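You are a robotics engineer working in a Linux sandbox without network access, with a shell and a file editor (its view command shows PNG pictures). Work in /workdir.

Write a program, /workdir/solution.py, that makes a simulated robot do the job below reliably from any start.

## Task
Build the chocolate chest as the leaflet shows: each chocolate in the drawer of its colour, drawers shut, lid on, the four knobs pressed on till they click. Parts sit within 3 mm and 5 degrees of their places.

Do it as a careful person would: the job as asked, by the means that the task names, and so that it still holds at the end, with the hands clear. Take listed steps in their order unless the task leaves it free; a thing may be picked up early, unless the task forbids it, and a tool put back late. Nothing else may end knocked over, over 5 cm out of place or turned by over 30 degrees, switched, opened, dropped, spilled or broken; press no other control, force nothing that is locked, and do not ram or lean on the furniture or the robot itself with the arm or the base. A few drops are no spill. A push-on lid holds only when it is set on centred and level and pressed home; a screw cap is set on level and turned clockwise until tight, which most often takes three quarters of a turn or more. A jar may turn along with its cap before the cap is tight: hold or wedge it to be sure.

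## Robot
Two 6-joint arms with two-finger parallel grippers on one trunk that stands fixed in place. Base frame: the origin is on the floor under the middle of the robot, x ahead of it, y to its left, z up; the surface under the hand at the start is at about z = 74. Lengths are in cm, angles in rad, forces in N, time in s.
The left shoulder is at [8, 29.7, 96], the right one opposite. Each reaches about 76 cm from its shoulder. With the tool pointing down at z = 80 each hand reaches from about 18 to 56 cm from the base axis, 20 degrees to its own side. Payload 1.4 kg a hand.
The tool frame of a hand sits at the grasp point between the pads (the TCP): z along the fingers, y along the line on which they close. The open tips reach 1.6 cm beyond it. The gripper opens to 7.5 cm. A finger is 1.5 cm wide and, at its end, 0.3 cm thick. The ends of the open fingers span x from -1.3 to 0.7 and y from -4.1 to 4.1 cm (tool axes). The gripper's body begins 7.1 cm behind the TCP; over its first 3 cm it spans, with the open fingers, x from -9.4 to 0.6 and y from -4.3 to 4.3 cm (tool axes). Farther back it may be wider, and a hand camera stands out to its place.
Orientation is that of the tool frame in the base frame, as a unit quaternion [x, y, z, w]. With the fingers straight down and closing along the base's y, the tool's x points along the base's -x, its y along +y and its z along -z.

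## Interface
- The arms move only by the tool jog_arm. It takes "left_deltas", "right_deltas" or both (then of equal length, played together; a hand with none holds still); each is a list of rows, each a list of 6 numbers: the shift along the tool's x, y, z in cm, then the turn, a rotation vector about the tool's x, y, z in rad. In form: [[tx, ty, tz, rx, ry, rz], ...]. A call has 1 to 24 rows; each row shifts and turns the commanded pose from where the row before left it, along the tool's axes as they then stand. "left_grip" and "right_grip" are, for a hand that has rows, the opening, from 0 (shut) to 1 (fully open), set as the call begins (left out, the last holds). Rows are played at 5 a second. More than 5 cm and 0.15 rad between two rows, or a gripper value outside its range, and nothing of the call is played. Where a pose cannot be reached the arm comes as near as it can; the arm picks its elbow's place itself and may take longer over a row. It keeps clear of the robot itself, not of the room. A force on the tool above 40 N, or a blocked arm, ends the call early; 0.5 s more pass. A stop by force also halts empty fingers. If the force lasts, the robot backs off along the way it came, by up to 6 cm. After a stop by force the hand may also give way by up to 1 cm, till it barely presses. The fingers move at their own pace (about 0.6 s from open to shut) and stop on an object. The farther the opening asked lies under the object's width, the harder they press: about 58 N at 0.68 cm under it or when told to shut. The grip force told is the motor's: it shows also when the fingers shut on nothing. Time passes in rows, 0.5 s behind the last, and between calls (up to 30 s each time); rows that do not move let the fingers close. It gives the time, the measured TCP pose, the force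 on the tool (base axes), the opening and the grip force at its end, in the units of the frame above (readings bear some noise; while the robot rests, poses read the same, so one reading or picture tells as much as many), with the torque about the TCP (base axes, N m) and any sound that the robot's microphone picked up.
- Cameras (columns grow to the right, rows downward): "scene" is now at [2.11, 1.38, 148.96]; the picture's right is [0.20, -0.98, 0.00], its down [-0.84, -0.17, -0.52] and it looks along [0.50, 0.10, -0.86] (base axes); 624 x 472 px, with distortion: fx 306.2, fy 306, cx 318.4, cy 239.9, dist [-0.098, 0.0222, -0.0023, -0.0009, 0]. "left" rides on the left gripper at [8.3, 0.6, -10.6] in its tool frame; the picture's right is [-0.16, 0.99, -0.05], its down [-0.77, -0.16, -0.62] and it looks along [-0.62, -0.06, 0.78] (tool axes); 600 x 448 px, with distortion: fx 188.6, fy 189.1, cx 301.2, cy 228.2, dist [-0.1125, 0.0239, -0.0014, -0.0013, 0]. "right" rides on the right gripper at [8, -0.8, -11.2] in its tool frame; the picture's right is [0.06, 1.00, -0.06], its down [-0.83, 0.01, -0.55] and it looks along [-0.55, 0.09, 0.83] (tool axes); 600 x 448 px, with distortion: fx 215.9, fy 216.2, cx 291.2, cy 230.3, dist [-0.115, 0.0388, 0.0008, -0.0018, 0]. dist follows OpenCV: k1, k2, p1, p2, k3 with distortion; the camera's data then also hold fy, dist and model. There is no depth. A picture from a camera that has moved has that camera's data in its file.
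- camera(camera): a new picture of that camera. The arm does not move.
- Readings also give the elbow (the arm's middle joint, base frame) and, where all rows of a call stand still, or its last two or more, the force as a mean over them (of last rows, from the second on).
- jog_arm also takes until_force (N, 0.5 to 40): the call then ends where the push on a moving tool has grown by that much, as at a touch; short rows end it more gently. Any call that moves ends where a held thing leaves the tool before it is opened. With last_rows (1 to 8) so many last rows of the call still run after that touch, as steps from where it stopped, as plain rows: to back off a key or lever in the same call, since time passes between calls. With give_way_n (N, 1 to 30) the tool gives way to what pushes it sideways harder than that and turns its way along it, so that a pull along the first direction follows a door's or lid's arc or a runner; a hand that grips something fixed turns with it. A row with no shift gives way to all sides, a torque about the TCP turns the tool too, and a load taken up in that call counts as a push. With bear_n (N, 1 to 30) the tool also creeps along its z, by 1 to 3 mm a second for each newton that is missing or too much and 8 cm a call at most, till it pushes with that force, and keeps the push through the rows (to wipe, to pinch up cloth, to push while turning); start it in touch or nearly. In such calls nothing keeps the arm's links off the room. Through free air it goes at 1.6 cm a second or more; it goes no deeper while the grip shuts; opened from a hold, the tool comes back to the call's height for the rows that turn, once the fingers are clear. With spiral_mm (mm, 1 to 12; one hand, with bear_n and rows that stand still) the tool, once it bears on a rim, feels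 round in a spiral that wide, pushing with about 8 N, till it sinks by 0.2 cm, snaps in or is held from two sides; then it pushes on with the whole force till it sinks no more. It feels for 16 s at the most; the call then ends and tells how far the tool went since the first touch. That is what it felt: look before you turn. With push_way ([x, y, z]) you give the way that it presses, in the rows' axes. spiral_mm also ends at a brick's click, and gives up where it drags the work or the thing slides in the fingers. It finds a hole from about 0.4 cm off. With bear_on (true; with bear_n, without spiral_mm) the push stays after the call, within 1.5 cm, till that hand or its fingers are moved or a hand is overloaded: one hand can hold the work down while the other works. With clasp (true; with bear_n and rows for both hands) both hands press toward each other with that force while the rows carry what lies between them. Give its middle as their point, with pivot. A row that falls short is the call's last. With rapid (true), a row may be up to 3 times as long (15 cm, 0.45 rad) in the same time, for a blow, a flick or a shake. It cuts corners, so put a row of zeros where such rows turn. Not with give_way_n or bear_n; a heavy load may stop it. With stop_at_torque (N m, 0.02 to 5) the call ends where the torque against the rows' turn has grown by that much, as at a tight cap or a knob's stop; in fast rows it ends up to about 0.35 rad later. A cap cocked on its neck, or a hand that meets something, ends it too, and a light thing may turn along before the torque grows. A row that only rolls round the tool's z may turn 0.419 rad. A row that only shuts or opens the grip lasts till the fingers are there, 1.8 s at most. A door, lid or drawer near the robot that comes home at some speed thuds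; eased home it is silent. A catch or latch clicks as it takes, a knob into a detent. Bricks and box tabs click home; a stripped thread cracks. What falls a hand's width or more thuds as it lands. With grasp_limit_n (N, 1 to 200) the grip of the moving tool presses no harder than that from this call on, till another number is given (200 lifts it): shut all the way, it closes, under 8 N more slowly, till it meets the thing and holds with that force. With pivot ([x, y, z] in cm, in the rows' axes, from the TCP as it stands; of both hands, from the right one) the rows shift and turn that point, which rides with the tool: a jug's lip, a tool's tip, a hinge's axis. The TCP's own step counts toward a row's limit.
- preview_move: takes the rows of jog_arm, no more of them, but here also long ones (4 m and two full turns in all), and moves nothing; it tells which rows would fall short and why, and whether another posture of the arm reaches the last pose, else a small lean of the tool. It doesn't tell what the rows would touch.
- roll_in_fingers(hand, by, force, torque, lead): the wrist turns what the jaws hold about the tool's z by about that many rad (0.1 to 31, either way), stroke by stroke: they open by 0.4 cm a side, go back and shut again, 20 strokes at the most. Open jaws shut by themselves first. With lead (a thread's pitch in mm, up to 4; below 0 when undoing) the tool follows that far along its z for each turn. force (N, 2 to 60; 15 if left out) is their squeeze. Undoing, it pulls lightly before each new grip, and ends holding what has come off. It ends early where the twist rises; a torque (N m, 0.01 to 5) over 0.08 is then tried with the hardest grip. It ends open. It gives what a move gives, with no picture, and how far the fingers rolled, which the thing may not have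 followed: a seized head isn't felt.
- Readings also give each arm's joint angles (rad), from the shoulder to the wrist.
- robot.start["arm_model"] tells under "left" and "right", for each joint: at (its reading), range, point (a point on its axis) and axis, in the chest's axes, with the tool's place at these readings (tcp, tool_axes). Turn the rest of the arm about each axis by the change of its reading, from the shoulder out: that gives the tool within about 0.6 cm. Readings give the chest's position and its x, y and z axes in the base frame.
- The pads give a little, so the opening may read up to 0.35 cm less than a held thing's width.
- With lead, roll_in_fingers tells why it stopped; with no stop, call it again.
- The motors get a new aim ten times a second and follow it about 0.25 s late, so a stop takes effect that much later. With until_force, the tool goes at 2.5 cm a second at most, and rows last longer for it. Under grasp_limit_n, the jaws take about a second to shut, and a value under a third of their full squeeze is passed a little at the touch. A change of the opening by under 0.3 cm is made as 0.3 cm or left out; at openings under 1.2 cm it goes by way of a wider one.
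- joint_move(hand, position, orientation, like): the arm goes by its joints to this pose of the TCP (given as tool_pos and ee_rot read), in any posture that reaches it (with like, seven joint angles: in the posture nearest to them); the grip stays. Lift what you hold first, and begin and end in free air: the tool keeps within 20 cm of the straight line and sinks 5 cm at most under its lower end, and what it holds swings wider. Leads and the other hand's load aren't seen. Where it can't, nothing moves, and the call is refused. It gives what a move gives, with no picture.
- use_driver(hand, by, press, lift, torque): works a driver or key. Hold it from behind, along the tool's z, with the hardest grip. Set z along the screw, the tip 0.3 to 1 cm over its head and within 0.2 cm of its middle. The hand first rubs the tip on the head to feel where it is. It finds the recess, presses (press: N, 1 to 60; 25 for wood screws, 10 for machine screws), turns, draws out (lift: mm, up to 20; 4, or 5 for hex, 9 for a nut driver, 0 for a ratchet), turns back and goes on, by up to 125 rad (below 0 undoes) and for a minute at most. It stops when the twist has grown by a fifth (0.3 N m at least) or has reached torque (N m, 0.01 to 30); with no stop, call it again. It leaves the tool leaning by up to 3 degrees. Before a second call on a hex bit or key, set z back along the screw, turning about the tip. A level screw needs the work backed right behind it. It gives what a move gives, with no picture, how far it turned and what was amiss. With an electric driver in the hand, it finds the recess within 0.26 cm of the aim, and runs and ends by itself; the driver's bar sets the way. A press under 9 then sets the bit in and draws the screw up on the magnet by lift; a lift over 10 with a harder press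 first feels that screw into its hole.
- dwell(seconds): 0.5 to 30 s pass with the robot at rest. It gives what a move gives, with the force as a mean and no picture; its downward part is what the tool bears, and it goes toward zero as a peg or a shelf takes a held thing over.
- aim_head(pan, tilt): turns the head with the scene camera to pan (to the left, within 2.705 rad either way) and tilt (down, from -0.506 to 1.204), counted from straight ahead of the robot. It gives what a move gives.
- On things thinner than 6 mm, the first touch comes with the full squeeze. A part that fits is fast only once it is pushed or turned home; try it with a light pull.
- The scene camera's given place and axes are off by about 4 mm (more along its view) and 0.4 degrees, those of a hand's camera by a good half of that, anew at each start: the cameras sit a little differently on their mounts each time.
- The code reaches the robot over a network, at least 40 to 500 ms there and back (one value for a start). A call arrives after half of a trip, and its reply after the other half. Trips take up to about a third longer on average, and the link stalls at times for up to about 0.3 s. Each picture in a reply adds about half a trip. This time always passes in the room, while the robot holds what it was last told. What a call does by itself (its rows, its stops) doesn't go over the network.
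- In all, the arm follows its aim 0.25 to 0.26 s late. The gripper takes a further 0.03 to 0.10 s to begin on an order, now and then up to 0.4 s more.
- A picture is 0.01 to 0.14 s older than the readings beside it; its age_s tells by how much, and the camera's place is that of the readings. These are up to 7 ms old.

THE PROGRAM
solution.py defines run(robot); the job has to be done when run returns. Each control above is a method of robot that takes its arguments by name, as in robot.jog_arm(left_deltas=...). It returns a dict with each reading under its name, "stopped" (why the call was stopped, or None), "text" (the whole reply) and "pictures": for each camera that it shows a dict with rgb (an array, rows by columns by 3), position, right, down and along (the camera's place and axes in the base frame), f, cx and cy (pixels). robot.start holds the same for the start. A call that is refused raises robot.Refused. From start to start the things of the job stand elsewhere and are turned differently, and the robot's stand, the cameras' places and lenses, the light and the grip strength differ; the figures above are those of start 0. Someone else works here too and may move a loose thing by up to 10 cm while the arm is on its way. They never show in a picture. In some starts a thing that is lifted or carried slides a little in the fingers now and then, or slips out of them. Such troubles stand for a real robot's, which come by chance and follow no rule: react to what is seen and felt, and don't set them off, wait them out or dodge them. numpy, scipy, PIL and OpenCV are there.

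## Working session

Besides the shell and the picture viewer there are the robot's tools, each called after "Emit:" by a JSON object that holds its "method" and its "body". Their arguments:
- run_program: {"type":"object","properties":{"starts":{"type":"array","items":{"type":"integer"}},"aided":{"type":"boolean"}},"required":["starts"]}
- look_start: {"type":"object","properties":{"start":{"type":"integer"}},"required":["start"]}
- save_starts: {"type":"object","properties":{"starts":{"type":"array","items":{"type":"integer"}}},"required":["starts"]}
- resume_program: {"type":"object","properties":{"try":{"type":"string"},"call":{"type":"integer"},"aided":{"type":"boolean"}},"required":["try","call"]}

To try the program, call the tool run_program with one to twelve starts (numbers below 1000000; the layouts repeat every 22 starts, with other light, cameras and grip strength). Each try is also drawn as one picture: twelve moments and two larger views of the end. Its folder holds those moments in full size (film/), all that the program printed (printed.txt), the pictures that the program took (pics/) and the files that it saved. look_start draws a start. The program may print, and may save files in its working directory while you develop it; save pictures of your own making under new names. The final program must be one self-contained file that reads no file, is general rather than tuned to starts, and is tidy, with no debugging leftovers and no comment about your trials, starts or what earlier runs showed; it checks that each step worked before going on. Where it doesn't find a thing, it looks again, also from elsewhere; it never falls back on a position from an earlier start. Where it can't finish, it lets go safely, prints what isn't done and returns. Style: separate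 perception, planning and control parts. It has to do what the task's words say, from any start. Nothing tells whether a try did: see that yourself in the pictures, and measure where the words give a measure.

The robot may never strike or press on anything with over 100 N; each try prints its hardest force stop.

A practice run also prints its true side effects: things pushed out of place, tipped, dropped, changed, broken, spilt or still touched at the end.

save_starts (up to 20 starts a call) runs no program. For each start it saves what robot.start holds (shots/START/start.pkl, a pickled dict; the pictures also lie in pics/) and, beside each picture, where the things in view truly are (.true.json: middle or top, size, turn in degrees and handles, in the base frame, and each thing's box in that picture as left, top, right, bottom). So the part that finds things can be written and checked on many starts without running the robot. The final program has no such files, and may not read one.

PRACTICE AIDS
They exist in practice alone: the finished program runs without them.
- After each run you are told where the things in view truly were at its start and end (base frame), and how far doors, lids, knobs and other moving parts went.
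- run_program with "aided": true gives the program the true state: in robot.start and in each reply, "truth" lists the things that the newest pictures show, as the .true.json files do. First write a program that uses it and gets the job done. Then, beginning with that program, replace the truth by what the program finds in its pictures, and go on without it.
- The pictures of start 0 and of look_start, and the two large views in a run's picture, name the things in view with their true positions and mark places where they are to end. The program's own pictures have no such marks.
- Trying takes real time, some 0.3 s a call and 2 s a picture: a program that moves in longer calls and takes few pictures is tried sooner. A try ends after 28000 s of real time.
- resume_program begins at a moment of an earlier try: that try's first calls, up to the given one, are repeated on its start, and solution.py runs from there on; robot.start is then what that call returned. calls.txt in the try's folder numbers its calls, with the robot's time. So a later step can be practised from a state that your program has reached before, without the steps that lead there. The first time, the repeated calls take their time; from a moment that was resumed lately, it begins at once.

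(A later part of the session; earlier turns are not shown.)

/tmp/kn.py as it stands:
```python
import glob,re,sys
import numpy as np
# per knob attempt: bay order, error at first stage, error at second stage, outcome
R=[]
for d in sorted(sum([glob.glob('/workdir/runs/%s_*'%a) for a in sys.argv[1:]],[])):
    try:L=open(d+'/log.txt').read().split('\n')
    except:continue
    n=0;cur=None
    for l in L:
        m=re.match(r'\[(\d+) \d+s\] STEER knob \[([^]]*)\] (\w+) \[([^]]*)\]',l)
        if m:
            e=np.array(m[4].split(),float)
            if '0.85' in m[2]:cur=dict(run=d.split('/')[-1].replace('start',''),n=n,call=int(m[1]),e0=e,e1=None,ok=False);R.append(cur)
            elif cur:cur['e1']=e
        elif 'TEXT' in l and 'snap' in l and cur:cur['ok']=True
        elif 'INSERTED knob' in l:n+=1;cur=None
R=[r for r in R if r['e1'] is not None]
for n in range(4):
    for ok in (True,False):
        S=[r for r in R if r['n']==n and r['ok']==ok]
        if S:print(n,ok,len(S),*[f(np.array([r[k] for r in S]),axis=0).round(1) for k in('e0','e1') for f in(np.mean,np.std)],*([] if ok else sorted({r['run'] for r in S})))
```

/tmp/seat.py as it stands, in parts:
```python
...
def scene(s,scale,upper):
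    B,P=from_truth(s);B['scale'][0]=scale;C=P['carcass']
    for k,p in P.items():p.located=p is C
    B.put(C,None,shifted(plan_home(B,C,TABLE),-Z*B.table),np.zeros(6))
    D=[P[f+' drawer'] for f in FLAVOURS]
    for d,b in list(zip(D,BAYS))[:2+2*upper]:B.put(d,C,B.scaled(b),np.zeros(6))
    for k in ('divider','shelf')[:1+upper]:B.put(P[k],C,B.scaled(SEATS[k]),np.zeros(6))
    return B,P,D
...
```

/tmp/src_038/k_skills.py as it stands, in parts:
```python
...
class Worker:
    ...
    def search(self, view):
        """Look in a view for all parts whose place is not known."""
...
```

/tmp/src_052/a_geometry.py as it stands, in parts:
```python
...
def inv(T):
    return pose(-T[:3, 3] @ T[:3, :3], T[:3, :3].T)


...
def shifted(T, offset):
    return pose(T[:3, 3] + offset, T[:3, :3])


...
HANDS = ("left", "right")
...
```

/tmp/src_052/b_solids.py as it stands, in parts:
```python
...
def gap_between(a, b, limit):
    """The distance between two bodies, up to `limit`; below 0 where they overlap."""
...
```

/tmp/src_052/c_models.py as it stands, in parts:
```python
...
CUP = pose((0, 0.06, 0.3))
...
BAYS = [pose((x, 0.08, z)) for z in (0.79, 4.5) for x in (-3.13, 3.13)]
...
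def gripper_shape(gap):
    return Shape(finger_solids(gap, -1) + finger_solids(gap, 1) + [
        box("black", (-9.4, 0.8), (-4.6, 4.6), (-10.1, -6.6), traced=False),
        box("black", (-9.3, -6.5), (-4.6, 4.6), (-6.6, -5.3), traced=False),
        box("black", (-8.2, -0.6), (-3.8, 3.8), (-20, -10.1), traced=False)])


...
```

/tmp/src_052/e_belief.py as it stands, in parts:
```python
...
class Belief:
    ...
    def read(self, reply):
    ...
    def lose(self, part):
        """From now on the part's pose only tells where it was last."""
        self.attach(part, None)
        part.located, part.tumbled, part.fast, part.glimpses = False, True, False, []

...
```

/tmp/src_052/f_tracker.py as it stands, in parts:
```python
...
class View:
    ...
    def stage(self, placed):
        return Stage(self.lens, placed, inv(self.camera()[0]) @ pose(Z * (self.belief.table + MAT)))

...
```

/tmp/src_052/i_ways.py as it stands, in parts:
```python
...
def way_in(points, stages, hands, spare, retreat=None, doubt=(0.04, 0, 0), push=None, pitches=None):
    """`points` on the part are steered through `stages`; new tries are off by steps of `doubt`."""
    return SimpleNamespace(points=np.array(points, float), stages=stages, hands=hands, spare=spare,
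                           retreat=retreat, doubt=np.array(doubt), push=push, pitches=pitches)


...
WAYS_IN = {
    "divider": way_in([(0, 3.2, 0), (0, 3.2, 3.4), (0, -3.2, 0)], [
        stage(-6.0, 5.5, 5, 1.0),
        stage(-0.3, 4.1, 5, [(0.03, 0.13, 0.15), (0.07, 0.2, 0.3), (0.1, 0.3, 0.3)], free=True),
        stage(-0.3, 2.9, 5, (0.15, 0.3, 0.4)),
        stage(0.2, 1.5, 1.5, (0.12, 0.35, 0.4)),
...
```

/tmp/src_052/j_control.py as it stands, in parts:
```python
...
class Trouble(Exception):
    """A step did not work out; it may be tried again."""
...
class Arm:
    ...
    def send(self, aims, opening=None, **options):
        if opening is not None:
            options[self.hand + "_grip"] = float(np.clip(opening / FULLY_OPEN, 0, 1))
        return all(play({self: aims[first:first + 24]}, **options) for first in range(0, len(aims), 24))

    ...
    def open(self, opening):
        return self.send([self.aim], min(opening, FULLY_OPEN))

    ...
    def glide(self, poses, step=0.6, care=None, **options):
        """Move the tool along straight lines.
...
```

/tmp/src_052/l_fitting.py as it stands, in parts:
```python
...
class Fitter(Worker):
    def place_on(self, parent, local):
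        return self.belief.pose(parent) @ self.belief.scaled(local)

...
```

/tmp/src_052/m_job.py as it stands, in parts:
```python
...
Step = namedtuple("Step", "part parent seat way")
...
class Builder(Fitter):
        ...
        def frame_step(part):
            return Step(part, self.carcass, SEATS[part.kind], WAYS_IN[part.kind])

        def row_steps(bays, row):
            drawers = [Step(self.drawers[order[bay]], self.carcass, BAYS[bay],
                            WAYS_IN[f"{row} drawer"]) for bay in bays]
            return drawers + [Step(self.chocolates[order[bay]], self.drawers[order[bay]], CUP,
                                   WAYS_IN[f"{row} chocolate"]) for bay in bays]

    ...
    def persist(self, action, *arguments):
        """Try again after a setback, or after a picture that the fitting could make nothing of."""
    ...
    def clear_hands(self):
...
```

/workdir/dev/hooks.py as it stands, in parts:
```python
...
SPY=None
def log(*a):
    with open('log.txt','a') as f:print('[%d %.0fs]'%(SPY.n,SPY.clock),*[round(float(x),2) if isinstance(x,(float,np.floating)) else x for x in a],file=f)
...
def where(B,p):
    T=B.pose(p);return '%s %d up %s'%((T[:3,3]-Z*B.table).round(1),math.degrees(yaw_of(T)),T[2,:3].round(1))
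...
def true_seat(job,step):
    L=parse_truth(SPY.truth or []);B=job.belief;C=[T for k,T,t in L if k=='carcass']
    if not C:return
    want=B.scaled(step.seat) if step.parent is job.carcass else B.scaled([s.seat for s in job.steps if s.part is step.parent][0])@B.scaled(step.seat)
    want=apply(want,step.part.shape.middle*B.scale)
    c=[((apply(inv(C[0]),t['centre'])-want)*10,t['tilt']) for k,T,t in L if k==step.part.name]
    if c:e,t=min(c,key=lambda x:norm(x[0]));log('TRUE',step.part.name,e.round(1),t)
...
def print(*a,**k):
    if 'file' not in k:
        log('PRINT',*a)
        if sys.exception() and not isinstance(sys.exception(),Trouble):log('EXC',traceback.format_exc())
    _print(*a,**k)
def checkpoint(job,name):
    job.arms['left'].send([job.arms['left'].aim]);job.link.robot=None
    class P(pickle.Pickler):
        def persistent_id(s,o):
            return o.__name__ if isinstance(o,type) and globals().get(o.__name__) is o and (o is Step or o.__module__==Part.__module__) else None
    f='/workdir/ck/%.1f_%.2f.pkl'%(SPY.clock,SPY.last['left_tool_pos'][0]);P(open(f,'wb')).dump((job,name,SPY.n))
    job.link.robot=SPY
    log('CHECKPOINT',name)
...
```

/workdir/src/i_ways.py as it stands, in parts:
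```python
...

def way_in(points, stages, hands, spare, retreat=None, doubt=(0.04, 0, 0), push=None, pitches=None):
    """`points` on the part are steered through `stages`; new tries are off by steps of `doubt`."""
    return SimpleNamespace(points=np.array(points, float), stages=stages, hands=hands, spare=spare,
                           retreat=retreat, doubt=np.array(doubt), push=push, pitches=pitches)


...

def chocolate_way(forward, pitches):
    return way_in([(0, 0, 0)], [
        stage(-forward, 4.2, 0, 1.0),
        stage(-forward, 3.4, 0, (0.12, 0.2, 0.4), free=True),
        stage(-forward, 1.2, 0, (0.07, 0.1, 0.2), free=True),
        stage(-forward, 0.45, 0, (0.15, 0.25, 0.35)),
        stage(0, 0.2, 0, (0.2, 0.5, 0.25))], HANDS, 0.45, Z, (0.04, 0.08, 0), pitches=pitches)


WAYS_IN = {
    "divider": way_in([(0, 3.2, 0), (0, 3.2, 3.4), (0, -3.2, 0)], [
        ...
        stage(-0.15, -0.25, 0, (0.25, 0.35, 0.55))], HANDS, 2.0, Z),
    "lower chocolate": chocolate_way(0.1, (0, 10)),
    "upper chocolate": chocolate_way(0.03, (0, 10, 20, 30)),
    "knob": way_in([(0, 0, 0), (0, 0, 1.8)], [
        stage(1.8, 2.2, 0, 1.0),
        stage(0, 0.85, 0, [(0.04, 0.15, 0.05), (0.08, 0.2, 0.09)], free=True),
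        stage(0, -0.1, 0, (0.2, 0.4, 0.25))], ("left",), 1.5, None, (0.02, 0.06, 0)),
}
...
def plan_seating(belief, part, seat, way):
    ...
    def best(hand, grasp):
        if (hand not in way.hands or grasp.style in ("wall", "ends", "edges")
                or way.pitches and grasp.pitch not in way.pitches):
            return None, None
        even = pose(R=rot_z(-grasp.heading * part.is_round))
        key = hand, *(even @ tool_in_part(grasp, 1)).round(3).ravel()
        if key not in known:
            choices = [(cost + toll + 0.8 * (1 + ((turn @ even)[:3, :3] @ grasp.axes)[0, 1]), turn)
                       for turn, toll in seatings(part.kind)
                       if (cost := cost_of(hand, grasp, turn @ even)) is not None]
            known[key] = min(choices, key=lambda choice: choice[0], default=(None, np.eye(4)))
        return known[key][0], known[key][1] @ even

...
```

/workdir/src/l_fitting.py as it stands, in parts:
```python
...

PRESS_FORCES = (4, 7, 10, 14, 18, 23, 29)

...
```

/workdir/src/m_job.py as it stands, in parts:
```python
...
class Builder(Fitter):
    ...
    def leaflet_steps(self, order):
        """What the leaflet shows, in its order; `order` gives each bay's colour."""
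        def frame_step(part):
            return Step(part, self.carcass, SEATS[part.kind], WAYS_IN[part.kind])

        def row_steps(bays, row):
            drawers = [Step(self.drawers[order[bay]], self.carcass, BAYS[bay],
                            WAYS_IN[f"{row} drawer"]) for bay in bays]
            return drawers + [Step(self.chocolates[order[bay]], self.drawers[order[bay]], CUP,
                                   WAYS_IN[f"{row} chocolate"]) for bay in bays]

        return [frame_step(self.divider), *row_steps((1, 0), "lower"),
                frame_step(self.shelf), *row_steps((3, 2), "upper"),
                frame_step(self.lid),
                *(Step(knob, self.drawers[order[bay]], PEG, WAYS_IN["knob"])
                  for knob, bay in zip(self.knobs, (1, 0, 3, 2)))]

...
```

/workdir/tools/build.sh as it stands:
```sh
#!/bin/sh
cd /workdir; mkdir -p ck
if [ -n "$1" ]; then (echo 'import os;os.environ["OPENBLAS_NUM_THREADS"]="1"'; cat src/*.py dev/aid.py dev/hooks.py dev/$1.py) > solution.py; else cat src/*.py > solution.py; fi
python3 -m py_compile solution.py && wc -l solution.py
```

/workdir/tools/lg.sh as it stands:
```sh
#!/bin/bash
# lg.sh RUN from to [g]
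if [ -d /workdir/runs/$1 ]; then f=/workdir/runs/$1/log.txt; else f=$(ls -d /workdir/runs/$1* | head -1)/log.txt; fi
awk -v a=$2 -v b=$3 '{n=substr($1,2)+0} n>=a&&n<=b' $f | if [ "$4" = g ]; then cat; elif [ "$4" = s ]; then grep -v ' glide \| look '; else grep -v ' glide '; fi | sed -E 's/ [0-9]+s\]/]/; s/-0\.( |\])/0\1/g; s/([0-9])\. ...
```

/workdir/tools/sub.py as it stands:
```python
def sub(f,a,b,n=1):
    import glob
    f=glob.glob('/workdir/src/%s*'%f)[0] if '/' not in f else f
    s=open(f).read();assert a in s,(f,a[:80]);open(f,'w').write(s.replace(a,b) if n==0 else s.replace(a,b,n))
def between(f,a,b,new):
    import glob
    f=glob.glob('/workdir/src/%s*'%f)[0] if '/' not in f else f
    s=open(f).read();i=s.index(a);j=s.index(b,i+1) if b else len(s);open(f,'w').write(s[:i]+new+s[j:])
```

```bash
cd /workdir; cat > /tmp/kn2.py <<'EOF'
exec(open('/workdir/dev/lib2.py').read())
import io,contextlib
with contextlib.redirect_stdout(io.StringIO()):exec(open('/tmp/kn.py').read())
G={}
def load(a,b,c):
    f='/workdir/runs/%s_start%s/ov/%03d.pkl'%(a,b,c)
    if not os.path.exists(f):return None,None,None
    o=pickle.load(open(f,'rb'));it={k:T for k,T,*x in o[5]}
    if o[0]=='scene':return None,None,None
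    return o[0],inv(it['carcass',None])@it[o[0]],o[4]
for r in R:
    a,b=r['run'].split('_',1);h,Lh,_=load(a,b,r['call'])
    if h is None:continue
    for c in range(r['call'],0,-1):
        h,Rh,gap=load(a,b,c)
        if h=='right':break
    g=gap_between((gripper_shape(1.7),shifted(Lh,Y*.85),1),(gripper_shape(round(gap,1)),Rh,1),9.)
    G.setdefault(r['run'],[]).append('%d%sg%.0fp%.0fy%.0f'%(r['n'],'+' if r['ok'] else '-',g,math.degrees(math.acos(-Lh[2,2])),-r['e1'][1]))
for k,v in G.items():print(k,' '.join(v[:10]))
EOF
python3 /tmp/kn2.py 038 039 04? 05?
```

```text
038_0 0+g7p50y3 1+g7p49y3 2+g8p50y-0 3-g7p51y5 3+g7p52y2
038_4 0+g8p49y2
038_6 0-g7p50y5 0-g7p50y6 0-g7p49y5 0+g7p50y2 1+g7p50y1 2+g7p50y3 3+g7p50y3
039_3 0+g6p51y2 1+g6p50y3 2+g6p49y2 3+g7p49y3
039_5 0+g6p49y2 1-g6p49y6 1-g6p49y5 1-g6p49y4 1+g6p49y2 2-g6p49y5 2+g6p49y3 3+g6p51y2
039_6 0+g7p50y2 1+g7p50y3 2+g7p50y3 3+g7p51y3
040_1 0-g7p51y4 0-g7p50y9 0-g7p50y7 0-g7p50y9 0-g7p49y9 0+g7p50y4 1-g8p51y7 1-g8p49y6 1-g7p48y5 1+g7p48y3
040_4 0+g8p51y2 1+g7p49y2
041_16 0-g7p50y4 0-g7p50y4 0-g7p50y4 0-g7p50y4 0-g7p50y3 0-g7p50y3 0-g7p50y3 0-g7p50y3 0-g7p48y2 0-g7p48y2
043_15 0+g7p50y3 1+g7p50y2 2+g7p41y-2 3-g5p33y8 3-g5p33y7 3-g5p31y8 3-g6p36y2 3-g7p37y2 3-g6p38y1 3-g7p37y2
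046_44 0+g7p50y3 1+g7p50y3 2+g7p49y4 3+g7p49y2
046_46 0+g7p50y1 1+g7p50y1 2-g7p50y6 2-g7p51y6 2-g7p51y4 2+g7p50y2 3+g7p50y3
046_47 0+g6p50y2 1-g6p49y7 1+g6p49y3 2+g7p51y3 3+g6p50y2
046_49 0+g7p50y0 1-g6p50y5 1+g6p49y2 2+g6p50y4 3+g7p51y1
046_50 0+g7p51y1 1+g7p50y2 2-g7p51y4 2+g7p52y1 3+g7p51y3
046_52 0+g7p51y1 1+g6p50y3 2+g6p51y2 3+g6p50y1
052_29 0-g7p49y6 0-g7p49y5 0-g7p48y6 0-g7p48y6 0+g7p50y2 1-g7p48y7 1-g7p48y7 1-g7p48y8 1+g7p47y3 2-g8p50y6
052_45 0-g7p50y5 0+g7p49y3 1+g7p49y2 2+g7p50y2 3+g8p49y2
052_47 0+g6p49y2 1+g6p50y3 2+g6p51y2 3+g6p49y2
052_51 0-g7p50y6 0+g7p50y3 1+g7p49y2 2+g7p50y1 3+g8p49y1
052_54 0+g7p50y2 1+g8p51y2 2+g7p49y2 3-g8p50y2 3-g8p50y2 3-g8p50y3 3-g8p50y3 3-g8p49y4 3-g8p50y4 3-g8p51y4
```

```bash
cd /workdir; grep -n "CLASP" -B3 dev/hooks.py | cut -c1-260; python3 -c "
import json,glob
t=json.load(open(sorted(glob.glob('shots/0/pics/*scene.true.json'))[0]));t=t.get('things',t) if isinstance(t,dict) else t
print([x for x in t if 'knob' in str(x)][0])"; grep CHECKPOINT runs/052_start54/log.txt | tail -5;  grep CHECKPOINT runs/052_start29/log.txt | tail -5; sed -n '/^def parse_truth/,/^def /p' dev/aid.py | cut -c1-200
```

```text
119-    _print('cpu %.0f calls %d'%(time.process_time()-t0,SPY.n))
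120-_clasp=clasp
121-def clasp(rest,forces):
122:    r=_clasp(rest,forces);log('CLASP',norm(list(forces.values())[0]),r,next(iter(rest)).link.clicks,*[mm(inv(forward(a.hand,q))@forward(a.hand,a.q)) for a,q in rest.items()]);return r
{'name': 'gold drawer knob', 'centre': [38.7, 13.2, 75.0], 'size': [1.7, 1.7, 1.8], 'yaw': 74.0, 'tilt': 0, 'foot_top_z': [74.0, 75.9], 'box': [299, 255, 306, 263]}
[751 1272s] CHECKPOINT 10
[800 1358s] CHECKPOINT 11
[851 1449s] CHECKPOINT 12
[932 1591s] CHECKPOINT 13
[1469 2469s] CHECKPOINT 14
[678 946s] CHECKPOINT 10
[877 1232s] CHECKPOINT 11
[982 1372s] CHECKPOINT 12
[1051 1471s] CHECKPOINT 13
[1113 1560s] CHECKPOINT 14
def parse_truth(tr):
    out=[]
    for t in tr:
        n=t['name'];w=n.split()
        k={'chest carcass':'carcass','gold divider':'divider','white shelf insert':'shelf','gold bow lid':'lid','gold drawer knob':'knob'}.get(n)
        if 'paper drawer' in n:k=w[0]+' drawer'
        if 'foil chocolate' in n:k=w[0]+' chocolate'
        if not k:continue
        T=pose([*t['centre'][:2],t['foot_top_z'][0]],rot_z(rad(t['yaw'])))
        if 'drawer' in k:T=T@pose([0,0.25,0])
        out.append((k,T,t))
    return out
def truth_scale(tr):
```

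```bash
cd /workdir; cat > /tmp/e.py <<'EOF'
exec(open('/workdir/tools/sub.py').read())
sub('i_','''        stage(0, 0.85, 0, [(0.04, 0.15, 0.05), (0.08, 0.2, 0.09)], free=True),
        stage(0, -0.1, 0, (0.2, 0.4, 0.25))], ("left",), 1.5, None, (0.02, 0.06, 0)),''','''        stage(0.05, 0.85, 0, [(0.04, 0.15, 0.05), (0.08, 0.2, 0.09)], free=True),
        stage(0.12, -0.15, 0, (0.2, 0.45, 0.32))], ("left",), 1.5, None, (0.02, 0.06, 0)),''')
sub('/workdir/dev/hooks.py',"for a,q in rest.items()]);return r","for a,q in rest.items()],*[np.round(SPY.last[h+'_ft_force']) for h in HANDS]);return r")
EOF
python3 /tmp/e.py; tools/build.sh x3; grep -n "def checkpoint" -A22 dev/hooks.py | cut -c1-220
```

```text
3273 solution.py
93:def checkpoint(job,name):
94-    job.arms['left'].send([job.arms['left'].aim]);job.link.robot=None
95-    class P(pickle.Pickler):
96-        def persistent_id(s,o):
97-            return o.__name__ if isinstance(o,type) and globals().get(o.__name__) is o and (o is Step or o.__module__==Part.__module__) else None
98-    f='/workdir/ck/%.1f_%.2f.pkl'%(SPY.clock,SPY.last['left_tool_pos'][0]);P(open(f,'wb')).dump((job,name,SPY.n))
99-    job.link.robot=SPY
100-    log('CHECKPOINT',name)
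101-def refresh(job):
102-    for p in job.belief.parts:p.shape=shape_of(p.kind,p.flavour);[p.__dict__.setdefault(k,v) for k,v in vars(Part(p.kind,p.flavour)).items()]
103-    d=[s.part.flavour for s in job.steps if s.part.kind=='drawer'];job.steps=job.leaflet_steps([d[1],d[0],d[3],d[2]])
104-def restore(robot):
105-    import glob
106-    class U(pickle.Unpickler):
107-        def persistent_load(s,n):return globals()[n]
108-    key=lambda f:(lambda c,x:abs(c-robot.start['clock'])+5*abs(x-robot.start['left_tool_pos'][0]))(*map(float,os.path.basename(f)[:-4].split('_')))
109-    f=min(sorted(glob.glob('/workdir/ck/*.pkl'),key=os.path.getmtime)[::-1],key=key);job,name,SPY.n=U(open(f,'rb')).load();log('RESTORED',f,name,key(f))
110-    job.link.robot=SPY;refresh(job)
111-    return job,name
112-def run(robot):
113-    global SPY
114-    SPY=Spy(robot);t0=time.process_time()
115-    job,name=restore(robot) if robot.start.get('clock',0)>1 else (Builder(SPY),None)
```

Emit:
{"method": "resume_program", "body": {"try": "052_start54", "call": 932, "aided": true}}

```text
start 54: the program ran to its end; ended at 1834 s after 138 calls; force stops 0; side effects: none; picture: runs/053_start54/film.png
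truly, at the start (base frame, cm): chest carcass middle [57.0, 9.8, 78.2], turned 129.0 degrees; gold divider middle [52.1, 54.7, 75.9], turned 5.0 degrees; white shelf insert middle [42.2, 55.9, 75.5], turned 37.0 degrees; gold bow lid middle [51.9, -12.9, 75.2], turned -80.0 degrees; blue paper drawer middle [57.8, 35.1, 75.2], turned 62.0 degrees; blue foil chocolate middle [31.6, -3.9, 74.7], turned -35.0 degrees; green paper drawer middle [37.8, 41.3, 75.2], turned 115.0 degrees; green foil chocolate middle [70.2, -1.1, 74.7], turned -95.0 degrees; purple paper drawer middle [62.8, 26.6, 75.2], turned -92.0 degrees; purple foil chocolate middle [45.4, 6.5, 74.7], turned 160.0 degrees; red paper drawer middle [49.5, 25.0, 75.2], turned -90.0 degrees; red foil chocolate middle [60.0, -8.8, 74.7], turned 101.0 degrees; gold drawer knob middle [32.1, -7.8, 74.5], turned 1.0 degrees; gold drawer knob middle [34.8, 28.6, 74.5], turned -85.0 degrees; gold drawer knob middle [33.2, 23.1, 74.5], turned 38.0 degrees; gold drawer knob middle [60.3, -25.1, 74.5], turned -59.0 degrees
truly, at the end (base frame, cm): chest carcass middle [43.0, -0.1, 78.2], turned -126.0 degrees; gold divider middle [43.2, -0.3, 76.2], turned -126.0 degrees; white shelf insert middle [43.2, -0.3, 79.9], turned -126.0 degrees; gold bow lid middle [43.2, -0.4, 83.7], turned -126.0 degrees; blue paper drawer middle [44.8, 2.7, 76.1], turned -125.0 degrees; green paper drawer middle [41.0, -2.6, 76.1], turned -126.0 degrees; purple paper drawer middle [44.6, 2.7, 80.0], turned -125.0 degrees; red paper drawer middle [41.0, -2.7, 80.0], turned -125.0 degrees; gold drawer knob middle [37.5, -0.3, 80.0], turned 55.0 degrees; gold drawer knob middle [37.6, -0.1, 76.1], turned -126.0 degrees; gold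 drawer knob middle [41.4, 5.1, 76.1], turned -125.0 degrees; gold drawer knob middle [41.1, 5.1, 80.0], turned -125.0 degrees
DONE
cpu 10 calls 1070
```

Emit:
{"method": "resume_program", "body": {"try": "052_start29", "call": 678, "aided": true}}

```text
start 29: the program ran to its end; ended at 1278 s after 220 calls; force stops 0; side effects: none; picture: runs/054_start29/film.png
truly, at the start (base frame, cm): chest carcass middle [52.0, 2.1, 77.9], turned -84.0 degrees; gold divider middle [55.8, 44.7, 75.8], turned 6.0 degrees; white shelf insert middle [39.9, 48.0, 75.3], turned -94.0 degrees; gold bow lid middle [52.5, -20.0, 75.0], turned 136.0 degrees; green paper drawer middle [46.7, 20.3, 75.1], turned -91.0 degrees; green foil chocolate middle [64.5, -17.7, 74.5], turned 70.0 degrees; purple paper drawer middle [50.3, 31.9, 75.1], turned -61.0 degrees; purple foil chocolate middle [67.0, 25.5, 74.5], turned -118.0 degrees; red paper drawer middle [37.2, 26.2, 75.1], turned -71.0 degrees; red foil chocolate middle [55.3, 27.6, 74.5], turned -19.0 degrees; blue paper drawer middle [57.6, 19.6, 75.1], turned -61.0 degrees; blue foil chocolate middle [72.0, -5.8, 74.5], turned -136.0 degrees; gold drawer knob middle [42.7, 0.0, 74.3], turned -146.0 degrees; gold drawer knob middle [63.2, 6.2, 74.3], turned 38.0 degrees; gold drawer knob middle [60.4, 10.6, 74.3], turned -90.0 degrees; gold drawer knob middle [45.9, 11.7, 74.3], turned -17.0 degrees
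truly, at the end (base frame, cm): chest carcass middle [43.2, -3.7, 77.9], turned -132.0 degrees; gold divider middle [43.3, -3.8, 76.0], turned -132.0 degrees; white shelf insert middle [43.4, -3.8, 79.6], turned -132.0 degrees; gold bow lid middle [43.3, -3.8, 83.2], turned 48.0 degrees; green paper drawer middle [45.1, -1.3, 75.9], turned -132.0 degrees; green foil chocolate middle [45.4, -1.5, 75.7], turned -15.0 degrees; purple paper drawer middle [40.9, -6.0, 75.9], turned -132.0 degrees; purple foil chocolate middle [41.3, -6.2, 75.7], turned -149.0 degrees; red paper drawer middle [45.2, -1.2, 79.7], turned -132.0 degrees; blue paper drawer middle [41.0, -5.9, 79.7], turned -132.0 degrees; gold drawer knob middle [42.1, 1.4, 75.9], turned -132.0 degrees; gold drawer knob middle [42.1, 1.5, 79.7], turned 48.0 degrees; gold drawer knob middle [38.0, -3.1, 79.7], turned 47.0 degrees; gold drawer knob middle [37.9, -3.2, 75.9], turned -132.0 degrees
DONE
cpu 20 calls 898
```

```bash
cd /workdir; for r in 053_start54 054_start29; do grep -E "STEER knob|TEXT|PRINT|CLASP|STOP" runs/$r/log.txt | sed -E 's/ [0-9]+s\]/]/; s/  */ /g; s/([0-9])\.( |\])/\1\2/g' | cut -c1-140 | head -34; echo; done
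```

```text
[990] STEER knob [0.05 0.85] True [ 0.2 -0.6 0.1] [ 0.2 -0.6 -0.1] F [ 0 0 -0]
[992] STEER knob [ 0.12 -0.15] True [-0.1 -3 -0.4] [-0.1 -3 -0.2] F [-1 0 -0]
[993] CLASP 4.0 True 0 [-0.8 -0.1 0.2 0.1 -0.1 -0.2] [ 1.5 -0.4 0.9 0 0.2 0 ] [-2 2 0] [ 3 -1 0]
[994] CLASP 7.0 True 0 [-1.8 -1.4 0.5 0.2 -0.3 -0.1] [ 3 -1.5 1.2 0.3 0.5 0.1] [-6 4 0] [ 5 -4 0]
[995] CLASP 10.0 True 0 [-2.5 -2.3 0.7 0.2 -0.4 0 ] [ 4.7 -1.7 1.2 0.5 0.7 0.1] [-7 5 0] [ 6 -6 -0]
[996] CLASP 14.0 True 0 [-3.7 -1.4 0.7 0.2 -0.7 -0.1] [ 6.2 -2.7 2.9 0.5 0.9 -0.1] [-10 7 -0] [ 8 -9 0]
[997] CLASP 18.0 True 0 [-4.7 -1.7 1 0.3 -0.9 0.1] [ 7.8 -2.4 2.5 0.6 1.1 -0.2] [-12 10 0] [12 -9 -1]
[998] CLASP 23.0 True 0 [-6.2 -2.4 1.1 0.3 -1.2 0.2] [10.4 -2 1.7 0.9 1.4 -0.4] [-18 14 -0] [ 16 -13 -1]
[999] STOP stopped in row 2 (left hand): the arm was blocked (arm near the other arm); the commanded pose is now the measured one
[1001] CLASP 29.0 False 0 [ 1.6 -1 -1.9 0.2 0.7 0.6] [-0.9 1.6 3.5 0.3 -1.6 -0.8] [-0 -0 -0] [-0 0 1]
[1002] CLASP 0.0 True 0 [ 0.6 -0.1 -1.7 0.1 0.5 0.4] [-1.7 1 1.5 0 -1.1 -0.5] [-1 -1 1] [ 0 -0 0]
[1014] STEER knob [0.05 0.85] True [ 0.2 0.7 -0.1] [ 0.1 0.7 -0.2] F [ 1 1 -0]
[1016] STEER knob [ 0.12 -0.15] True [ 0.3 -3.1 -2.6] [ 0.1 -3.1 -2.3] F [-1 1 0]
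[1017] CLASP 4.0 True 0 [-3.3 -0.9 0.7 0.1 -0.4 -0.1] [ 4.1 0 1.8 0 0.4 -0.2] [-1 1 -1] [ 4 -2 -0]
[1018] CLASP 7.0 True 0 [-4.2 -1 0.8 0.2 -0.6 -0.1] [ 5.8 -0.9 1.9 0.3 0.6 0 ] [-3 2 -1] [ 3 -4 -0]
[1019] TEXT heard: snap | stops so far: 1
[1019] CLASP 10.0 True 1 [-5 -1.5 0.9 0.3 -0.7 -0.1] [ 8.3 -1.7 2 0.6 1.1 -0.2] [-6 4 -2] [ 7 -4 -0]
[1020] CLASP 0.0 True 1 [ 0.6 -0.6 -0.1 0.2 0.1 0.3] [ 1.3 1.6 -2.2 -0.1 0.3 -0.2] [-0 -1 -0] [-2 -0 1]
[1067] PRINT DONE

[710] STEER knob [0.05 0.85] True [-0.4 0.7 -0.3] [-0.7 0.7 -0.4] F [-1 -1 -0]
[712] STEER knob [ 0.12 -0.15] True [ 0.8 -2.7 -2.5] [ 0.7 -2.7 -2.4] F [-2 2 2]
[713] CLASP 4.0 True 0 [-1.4 -0.6 -0.2 -0.1 -0.3 0 ] [ 1.1 -0.6 1.6 0.1 0.1 0 ] [-3 3 0] [ 3 -2 -0]
[714] CLASP 7.0 True 0 [-2.2 1.3 0 -0.3 -0.4 0.1] [ 1.9 -1 1.7 0.2 0.4 0 ] [-5 4 -0] [ 4 -4 -0]
[715] TEXT heard: snap
[715] CLASP 10.0 True 1 [-3.8 2.3 0.3 -0.3 -0.7 0.1] [ 3.6 -1.2 1.4 0.4 0.6 0.1] [-7 5 -2] [ 6 -6 -0]
[716] CLASP 0.0 True 1 [-0.7 -0.1 0.2 0.1 -0.2 -0.1] [ 0.4 -1.1 1.1 0.2 0.1 0.2] [0 0 0] [-0 -0 0]
[754] STEER knob [0.05 0.85] True [-0.1 0.4 0.2] [-0.1 0.4 -0 ] F [ 0 -0 -0]
[756] STEER knob [ 0.12 -0.15] True [ 0 -3.4 -2.1] [-0.1 -3.4 -2.1] F [-3 3 4]
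[757] CLASP 4.0 True 0 [-2 1.1 -0 -0.2 -0.2 -0 ] [ 1.8 -0.4 0.4 0.2 0.3 0.4] [-4 3 2] [ 2 -3 -0]
[758] CLASP 7.0 True 0 [-2.5 1.4 0.2 -0.2 -0.3 0 ] [ 3.2 -0.4 0.3 0.3 0.5 0.7] [-5 4 -1] [ 5 -3 -1]
[759] TEXT heard: snap
[759] CLASP 10.0 True 1 [-4.4 1.7 0.3 -0.2 -0.6 0 ] [ 4.5 -0.2 0.2 0.4 0.8 0.6] [-7 6 -1] [ 6 -6 0]
[760] CLASP 0.0 True 1 [-1.5 0.7 0.3 -0.1 -0.2 -0.1] [-0.2 1.9 -1.3 0 0 0.2] [-0 0 0] [-2 -1 -1]
[803] STEER knob [0.05 0.85] True [ 0.2 -0.9 0.2] [-0.3 -0.9 0.3] F [-1 0 1]
[805] STEER knob [ 0.12 -0.15] True [ 0.4 -2.2 -2.2] [ 0.3 -2.2 -2.2] F [-2 1 0]
[806] CLASP 4.0 True 0 [-1.7 0.3 -0 -0.1 -0.3 0.1] [ 1.7 -0.6 0.6 0.1 0.2 0.5] [-2 2 1] [ 2 -2 0]
[807] TEXT heard: snap
[807] CLASP 7.0 True 1 [-3.3 1 0.3 -0.2 -0.6 -0.1] [ 2.9 -0.3 -0.2 0.2 0.5 0.5] [-6 4 0] [ 4 -4 -0]
[808] CLASP 0.0 True 1 [-1.6 0.1 0.1 -0.1 -0.3 -0.2] [-0.3 -0.2 -1.1 -0 0 0.3] [-1 1 0] [-1 -1 0]
[879] STEER knob [0.05 0.85] True [0.2 0 0.2] [ 0.4 0 -0.1] F [-1 1 1]
[881] STEER knob [ 0.12 -0.15] True [ 0.6 -2.9 -1.6] [ 0.5 -2.9 -1.6] F [-2 2 2]
[882] CLASP 4.0 True 0 [-1.8 0.3 0.1 -0.2 -0 0.2] [ 2.5 -0.7 0.7 0.4 0.4 0.2] [-3 3 -1] [ 2 -2 0]
[883] TEXT heard: snap
[883] CLASP 7.0 True 1 [-3.9 -0.5 0.3 -0.1 -0.5 0.2] [ 3 -1.1 2 0.3 0.5 0.2] [-5 5 -0] [ 5 -4 -0]
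[884] CLASP 0.0 True 1 [-1.3 -0.1 0.2 -0 -0.1 0 ] [-1.1 -1.9 1.5 0 -0 0.3] [-1 1 1] [-1 -1 -1]
[895] PRINT DONE
```

```bash
cd /workdir; grep -h -A1 "heard: snap" runs/0[345]*/log.txt | grep CLASP | awk '{print $4}' | sort -n | uniq -c; grep -h "CLASP" runs/0[345]*/log.txt | awk '$5=="False"{print $4}' | sort -n | uniq -c;  tools/lg.sh 052_start51 690 745 | cut -c1-150 | grep -v "look" | head -30; tools/lg.sh 052_start51 700 735 | grep "look" | cut -c1-100|head -12
```

```text
     19 7.0
     65 10.0
      3 23.0
     17 29.0
[692] gap 2.72 of 2.73 2.1
[702] STEER red choc [-0.03 3.4] True [0.6 -0.1 -2.5] [0.6 -0.1 -2.5] F [0 0 0]
[714] STEER red choc [-0.03 1.2] False [-0.2 4.6 -0.2] [-0.2 4.6 -0.2] F [-1 0 0]
[720] STEER red choc [-0.03 3.4] True [0.4 0.9 0.7] [0.4 0.9 0.7] F [0 0 0]
[724] STEER red choc [-0.03 1.2] True [0.3 0.1 0.9] [0.3 0.1 0.9] F [-1 0 0]
[726] STEER red choc [-0.03 0.45] True [0 -0.8 2.1] [0 -0.8 2.1] F [-1 0 2]
[730] STEER red choc [0 0.2] False [-1.2 -0.7 3.8] [-1.2 -0.7 3.8] F [-1 2 3]
[735] STEER red choc [-0.03 3.4] True [0 0.5 1.3] [0 0.5 1.3] F [-1 1 0]
[741] STEER red choc [-0.03 1.2] True [0.2 0.1 0.4] [0.2 0.1 0.4] F [0 0 1]
[743] STEER red choc [-0.03 0.45] True [-0.4 0.6 1.9] [-0.4 0.6 1.9] F [-1 1 1]
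[700] look l [0 0 0 0 0 0] 6 | red choc 1 0.79 1.00 1.00 [0 0 -0.1 0 -0.1 0] | red drawer 1 0.87 0.9
[702] look l [-0.1 -0.5 -0.1 0 0 0] 6 | red choc 1 0.84 1.00 1.00 [0.1 0 -0.1 0 0 0] | red drawer 1 
[706] look l [0 0.2 -0.7 0 -0.1 0] 6 | red choc 1 0.57 1.00 0.82 [1.6 0 4.2 0 2.1 -0.1] | red drawer
[708] look l [-0.2 0 0.6 0 0 0] 6 | red choc 1 0.47 1.00 0.57 [0 0 0.1 0 -0.3 0] | red drawer 1 0.77
[710] look l [0.1 0 0 0 0 0] 5 | red choc 1 0.60 0.99 0.54 [-2.2 -0.1 2 0 9.3 0.2] | red drawer 0 0.
[714] look l [0 0 0 0 -0.1 0] 5 | red choc 0 0.00 0.00 0.00 [0 0 0 0 0 0] | red drawer 1 0.97 0.66 0
[716] look l [-0.1 0.3 0.1 0 0 -0.1] 6 | red choc 1 0.78 1.00 0.98 [-5.8 0.3 -1.5 0.1 8 -0.2] | red 
[718] look l [-0.1 0 0.3 0 0 0] 6 | red choc 1 0.76 1.00 1.00 [-0.8 0.1 -0.1 -0.1 0.2 0] | red drawe
[720] look l [0 0.1 0.1 0 0 0] 6 | red choc 1 0.72 1.00 1.00 [-0.4 0.1 -0.1 -0.1 0.1 0] | red drawer
[724] look l [0 0.1 0 0 0 0] 4 | red choc 0 0.00 0.00 0.00 [0 0 0 0 0 0] | red drawer 0 0.87 0.44 0.
[726] look l [0.2 0.1 -0.1 0 0 0] 5 | red choc 0 0.00 0.00 0.00 [0 0 0 0 0 0] | red drawer 1 0.94 0.
[728] look l [0 0 -0.9 0.1 -0.1 0] 5 | red choc 0 0.00 0.00 0.00 [0 0 0 0 0 0] | red drawer 1 0.88 0
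```

```bash
cd /workdir; cat > /tmp/e.py <<'EOF'
exec(open('/workdir/tools/sub.py').read())
sub('l_','(4, 7, 10, 14, 18, 23, 29)','(4, 7, 10, 13, 16, 20)')
between('i_','def chocolate_way','WAYS_IN = {','')
between('i_','    "lower chocolate"','    "knob": way_in','''    "chocolate": way_in([(0, 0, 0)], [
        stage(-0.07, 4.2, 0, 1.0),
        stage(-0.07, 3.4, 0, (0.12, 0.2, 0.4), free=True),
        stage(-0.07, 1.2, 0, (0.07, 0.1, 0.2), free=True),
        stage(-0.07, 0.45, 0, (0.15, 0.25, 0.35)),
        stage(0, 0.2, 0, (0.2, 0.5, 0.3))], HANDS, 0.45, Z, (0.04, 0.08, 0)),
''')
sub('i_',', push=None, pitches=None):',', push=None):')
sub('i_',', push=push, pitches=pitches)',', push=push)')
sub('i_','or way.pitches and grasp.pitch not in way.pitches):','or part.kind == "chocolate" and grasp.pitch not in (0, 10)):')
between('m_','        def row_steps(bays, row):','                frame_step(self.lid),','''        def row_steps(bays, way):
            drawers = [Step(self.drawers[order[bay]], self.carcass, BAYS[bay], way) for bay in bays]
            return drawers + [Step(self.chocolates[order[bay]], self.drawers[order[bay]], CUP,
                                   WAYS_IN["chocolate"]) for bay in bays]

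        return [frame_step(self.divider), *row_steps((1, 0), WAYS_IN["lower drawer"]),
                frame_step(self.shelf), *row_steps((3, 2), WAYS_IN["upper drawer"]),
''')
EOF
python3 /tmp/e.py
cat > dev/x14.py <<'EOF'
KINDS=('divider','drawer','chocolate','shelf','lid','knob')
_steer0=Fitter.steer;DROPPED=set()
def steer(s,arm,p,par,local,pts,step):
    rng=np.random.default_rng(int(SPY.clock*100))
    if p.kind in KINDS and p not in DROPPED:
        DROPPED.add(p)
        if rng.random()<(1 if p.kind in('divider','shelf','lid') else .4):
            tool=s.place_on(par,local)@inv(p.local);u=rng.uniform(0,1)
            arm.glide([shifted(arm.tool,(tool[:3,3]-arm.tool[:3,3])*u)])
            arm.send([arm.aim],max(arm.gap,0)+1.0)
            log('DROP',p.name,round(u,1),where(s.belief,p));s.belief.lose(p);raise Trouble('dropped '+p.name)
    return _steer0(s,arm,p,par,local,pts,step)
Fitter.steer=steer
def experiment(job,name):
    if name is None:
        job.persist(job.prepare);log(job.belief.scale,job.belief.table);checkpoint(job,'-1')
    try:
        for n,step in list(enumerate(job.steps))[int(name)+1 if name else 0:]:
            job.persist(job.fit,step)
            checkpoint(job,str(n))
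        job.persist(job.check_front);[true_seat(job,s) for s in job.steps];print('DONE')
    except Trouble as t:print(t)
    job.clear_hands()
TRIES=6
_print=(lambda f:lambda *a,**k:f(*a,**k) if 'file' in k or str(a[0]).startswith(('cpu','Trace')) else None)(_print)
EOF
tools/build.sh x14; python3 - <<'EOF'
# where did real slips happen? list context of each slip in logs
import glob,re
from collections import Counter
C=Counter()
for f in sorted(glob.glob('/workdir/runs/0[345]*/log.txt')):
    L=open(f).read().split('\n')
    for i,l in enumerate(L):
        if 'held thing left' in l:
            prev=[x for x in L[:i] if re.search(r'\] (PICK|STEER|SETDOWN|gap|CLASP)',x)][-1]
            n=sum(' look ' in x for x in L[L.index(prev):i])
            what=re.search(r'the (.*) has slipped',' '.join(L[i:i+4]))
            C[(what[1].split()[-1] if what else '?',prev.split()[2],min(n,2))]+=1
print(sorted(C.items()))
EOF
```

```text
3282 solution.py
[(('?', 'SETDOWN', 0), 3), (('?', 'gap', 0), 2), (('carcass', 'SETDOWN', 0), 1), (('carcass', 'gap', 0), 1), (('chocolate', 'SETDOWN', 0), 1), (('chocolate', 'gap', 1), 1), (('divider', 'SETDOWN', 0), 1), (('divider', 'STEER', 0), 1), (('divider', 'STEER', 2), 1), (('divider', 'gap', 1), 1), (('divider', 'gap', 2), 1), (('drawer', 'gap', 1), 2), (('knob', 'SETDOWN', 0), 2), (('knob', 'gap', 1), 3), (('lid', 'gap', 1), 1)]
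```

Emit:
{"method": "run_program", "body": {"starts": [56,57,58,59], "aided": true}}

```text
start 56: the program ran to its end; ended at 2428 s after 1370 calls; force stops 0; side effects: none; picture: runs/055_start56/film.png
truly, at the start (base frame, cm): chest carcass middle [45.9, 18.0, 77.9], turned -79.0 degrees; gold divider middle [47.8, 52.2, 75.9], turned 13.0 degrees; white shelf insert middle [19.8, 42.4, 75.5], turned 16.0 degrees; gold bow lid middle [54.0, -20.9, 75.2], turned 70.0 degrees; green paper drawer middle [38.1, 41.6, 75.3], turned -111.0 degrees; green foil chocolate middle [56.3, -4.5, 74.8], turned 55.0 degrees; purple paper drawer middle [63.5, 24.9, 75.3], turned -90.0 degrees; purple foil chocolate middle [60.4, 4.6, 74.8], turned 91.0 degrees; red paper drawer middle [55.4, 42.4, 75.3], turned -89.0 degrees; red foil chocolate middle [61.7, 8.5, 74.8], turned -103.0 degrees; blue paper drawer middle [45.1, 34.3, 75.3], turned -79.0 degrees; blue foil chocolate middle [58.8, 35.4, 74.8], turned 129.0 degrees; gold drawer knob middle [47.4, 0.1, 74.6], turned -150.0 degrees; gold drawer knob middle [60.4, 16.7, 74.6], turned 100.0 degrees; gold drawer knob middle [37.7, 17.8, 74.6], turned -138.0 degrees; gold drawer knob middle [51.7, 5.8, 74.6], turned -77.0 degrees
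truly, at the end (base frame, cm): chest carcass middle [41.6, -1.6, 77.9], turned -138.0 degrees; gold divider middle [41.6, -1.7, 76.1], turned -138.0 degrees; white shelf insert middle [41.7, -1.8, 79.5], turned -139.0 degrees; gold bow lid middle [41.8, -1.8, 82.8], turned -138.0 degrees; green paper drawer middle [43.6, 0.4, 76.0], turned -138.0 degrees; green foil chocolate middle [43.9, 0.2, 75.8], turned -41.0 degrees; purple paper drawer middle [39.2, -3.3, 76.0], turned -138.0 degrees; purple foil chocolate middle [39.5, -3.4, 75.8], turned 114.0 degrees; red paper drawer middle [43.6, 0.4, 79.5], turned -138.0 degrees; blue paper drawer middle [39.3, -3.3, 79.5], turned -138.0 degrees; gold drawer knob middle [41.1, 3.2, 76.0], turned -138.0 degrees; gold drawer knob middle [36.8, -0.5, 79.5], turned 42.0 degrees; gold drawer knob middle [41.1, 3.2, 79.5], turned 42.0 degrees; gold drawer knob middle [36.8, -0.5, 76.0], turned -138.0 degrees
cpu 303 calls 1370

start 57: the program ran to its end; ended at 2850 s after 1180 calls; force stops 0; side effects: none; picture: runs/055_start57/film.png
truly, at the start (base frame, cm): chest carcass middle [47.7, 22.9, 78.9], turned 129.0 degrees; gold divider middle [45.4, 59.7, 76.9], turned 8.0 degrees; white shelf insert middle [24.1, 56.6, 76.5], turned -38.0 degrees; gold bow lid middle [48.7, -15.7, 76.2], turned 174.0 degrees; blue paper drawer middle [40.9, 38.9, 76.2], turned 54.0 degrees; blue foil chocolate middle [35.8, 18.6, 75.8], turned -132.0 degrees; green paper drawer middle [46.7, 52.1, 76.2], turned -80.0 degrees; green foil chocolate middle [46.5, 12.2, 75.8], turned -47.0 degrees; purple paper drawer middle [28.3, 32.3, 76.2], turned 137.0 degrees; purple foil chocolate middle [59.6,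 -3.7, 75.8], turned -134.0 degrees; red paper drawer middle [52.6, 39.0, 76.2], turned -68.0 degrees; red foil chocolate middle [59.9, 15.0, 75.8], turned -102.0 degrees; gold drawer knob middle [50.9, 6.0, 75.6], turned 119.0 degrees; gold drawer knob middle [51.4, 9.5, 75.6], turned -38.0 degrees; gold drawer knob middle [48.1, -0.1, 75.6], turned 142.0 degrees; gold drawer knob middle [56.9, 34.0, 75.6], turned -147.0 degrees
truly, at the end (base frame, cm): chest carcass middle [45.4, 2.6, 78.9], turned -150.0 degrees; gold divider middle [45.5, 2.4, 77.1], turned -150.0 degrees; white shelf insert middle [45.6, 2.4, 80.5], turned -150.0 degrees; gold bow lid middle [50.7, -7.3, 76.4], turned -152.0 degrees; blue paper drawer middle [35.6, 12.1, 76.2], turned -7.0 degrees; blue foil chocolate middle [37.8, 21.9, 76.0], turned 166.0 degrees; green paper drawer middle [42.8, 1.2, 77.0], turned -150.0 degrees; purple paper drawer middle [48.4, 3.2, 82.4], turned -149.0 degrees; red paper drawer middle [42.8, 1.5, 80.5], turned -150.0 degrees; red foil chocolate middle [43.0, 1.2, 80.4], turned -56.0 degrees; gold drawer knob middle [29.4, 14.8, 75.5], turned 170.0 degrees; gold drawer knob middle [40.9, 4.8, 80.5], turned 30.0 degrees; gold drawer knob middle [40.9, 4.5, 77.0], turned 30.0 degrees; gold drawer knob middle [36.1, 11.8, 76.1], turned 51.0 degrees
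cpu 1502 calls 1180

start 58: the program ran to its end; ended at 2196 s after 1375 calls; force stops 0; side effects: none; picture: runs/055_start58/film.png
truly, at the start (base frame, cm): chest carcass middle [54.8, 22.9, 77.7], turned 16.0 degrees; gold divider middle [44.8, 54.7, 75.7], turned 12.0 degrees; white shelf insert middle [24.2, 45.3, 75.2], turned -124.0 degrees; gold bow lid middle [58.7, -18.1, 74.9], turned -5.0 degrees; green paper drawer middle [51.5, 46.0, 75.0], turned -70.0 degrees; green foil chocolate middle [46.8, -2.6, 74.5], turned -80.0 degrees; purple paper drawer middle [53.1, 34.2, 75.0], turned -59.0 degrees; purple foil chocolate middle [40.1, -8.3, 74.5], turned -45.0 degrees; red paper drawer middle [37.6, 43.4, 75.0], turned -49.0 degrees; red foil chocolate middle [59.2, 12.5, 74.5], turned -108.0 degrees; blue paper drawer middle [37.3, 28.0, 75.0], turned -107.0 degrees; blue foil chocolate middle [36.9, 7.9, 74.5], turned 144.0 degrees; gold drawer knob middle [41.0, 17.3, 74.3], turned -147.0 degrees; gold drawer knob middle [42.7, 10.3, 74.3], turned 68.0 degrees; gold drawer knob middle [62.6, -1.5, 74.3], turned 152.0 degrees; gold drawer knob middle [64.2, 4.0, 74.3], turned -159.0 degrees
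truly, at the end (base frame, cm): chest carcass middle [40.9, -5.2, 77.7], turned -132.0 degrees; gold divider middle [41.1, -5.4, 75.9], turned -131.0 degrees; white shelf insert middle [41.1, -5.4, 79.3], turned 49.0 degrees; gold bow lid middle [41.1, -5.2, 82.8], turned 49.0 degrees; green paper drawer middle [42.9, -2.8, 75.8], turned -132.0 degrees; green foil chocolate middle [43.2, -2.9, 75.6], turned -144.0 degrees; purple paper drawer middle [38.8, -7.4, 75.8], turned -132.0 degrees; purple foil chocolate middle [39.1, -7.6, 75.6], turned -10.0 degrees; red paper drawer middle [42.8, -2.9, 79.4], turned -132.0 degrees; blue paper drawer middle [38.8, -7.4, 79.4], turned -132.0 degrees; gold drawer knob middle [35.9, -4.8, 79.4], turned -132.0 degrees; gold drawer knob middle [40.0, -0.2, 75.8], turned 48.0 degrees; gold drawer knob middle [39.9, -0.4, 79.4], turned 48.0 degrees; gold drawer knob middle [35.9, -4.8, 75.8], turned 48.0 degrees
cpu 377 calls 1375

start 59: the program ran to its end; ended at 435 s after 241 calls; force stops 0; side effects: none; picture: runs/055_start59/film.png
truly, at the start (base frame, cm): chest carcass middle [44.9, 6.1, 78.5], turned 135.0 degrees; gold divider middle [66.3, 35.9, 76.4], turned -15.0 degrees; white shelf insert middle [39.0, 29.5, 76.0], turned -161.0 degrees; gold bow lid middle [36.7, -31.0, 75.7], turned 134.0 degrees; green paper drawer middle [48.7, 18.8, 75.7], turned 72.0 degrees; green foil chocolate middle [64.4, -2.6, 75.3], turned 23.0 degrees; purple paper drawer middle [59.3, 11.3, 75.7], turned -98.0 degrees; purple foil chocolate middle [46.7, -16.2, 75.3], turned -10.0 degrees; red paper drawer middle [52.4, 26.6, 75.7], turned 77.0 degrees; red foil chocolate middle [38.8, -22.9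, 75.3], turned 109.0 degrees; blue paper drawer middle [60.8, 25.2, 75.7], turned -115.0 degrees; blue foil chocolate middle [43.6, -22.3, 75.3], turned -178.0 degrees; gold drawer knob middle [37.2, -4.6, 75.1], turned -76.0 degrees; gold drawer knob middle [44.6, -7.9, 75.1], turned 42.0 degrees; gold drawer knob middle [60.4, 1.3, 75.1], turned -138.0 degrees; gold drawer knob middle [56.7, -7.7, 75.1], turned 18.0 degrees
truly, at the end (base frame, cm): chest carcass middle [43.4, 4.6, 78.5], turned -121.0 degrees; gold divider middle [37.3, -11.2, 74.4], turned -30.0 degrees; white shelf insert middle [39.0, 29.5, 76.0], turned -161.0 degrees; gold bow lid middle [36.7, -31.0, 75.7], turned 134.0 degrees; green paper drawer middle [48.7, 18.8, 75.7], turned 72.0 degrees; green foil chocolate middle [64.4, -2.6, 75.3], turned 23.0 degrees; purple paper drawer middle [59.3, 11.3, 75.7], turned -98.0 degrees; purple foil chocolate middle [46.7, -16.2, 75.3], turned -10.0 degrees; red paper drawer middle [52.4, 26.6, 75.7], turned 77.0 degrees; red foil chocolate middle [38.8, -22.9, 75.3], turned 109.0 degrees; blue paper drawer middle [60.8, 25.2, 75.7], turned -115.0 degrees; blue foil chocolate middle [43.6, -22.3, 75.3], turned -178.0 degrees; gold drawer knob middle [37.2, -4.6, 75.1], turned -76.0 degrees; gold drawer knob middle [44.6, -7.9, 75.1], turned 42.0 degrees; gold drawer knob middle [60.4, 1.3, 75.1], turned -138.0 degrees; gold drawer knob middle [56.7, -7.7, 75.1], turned 18.0 degrees
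cpu 45 calls 241
```

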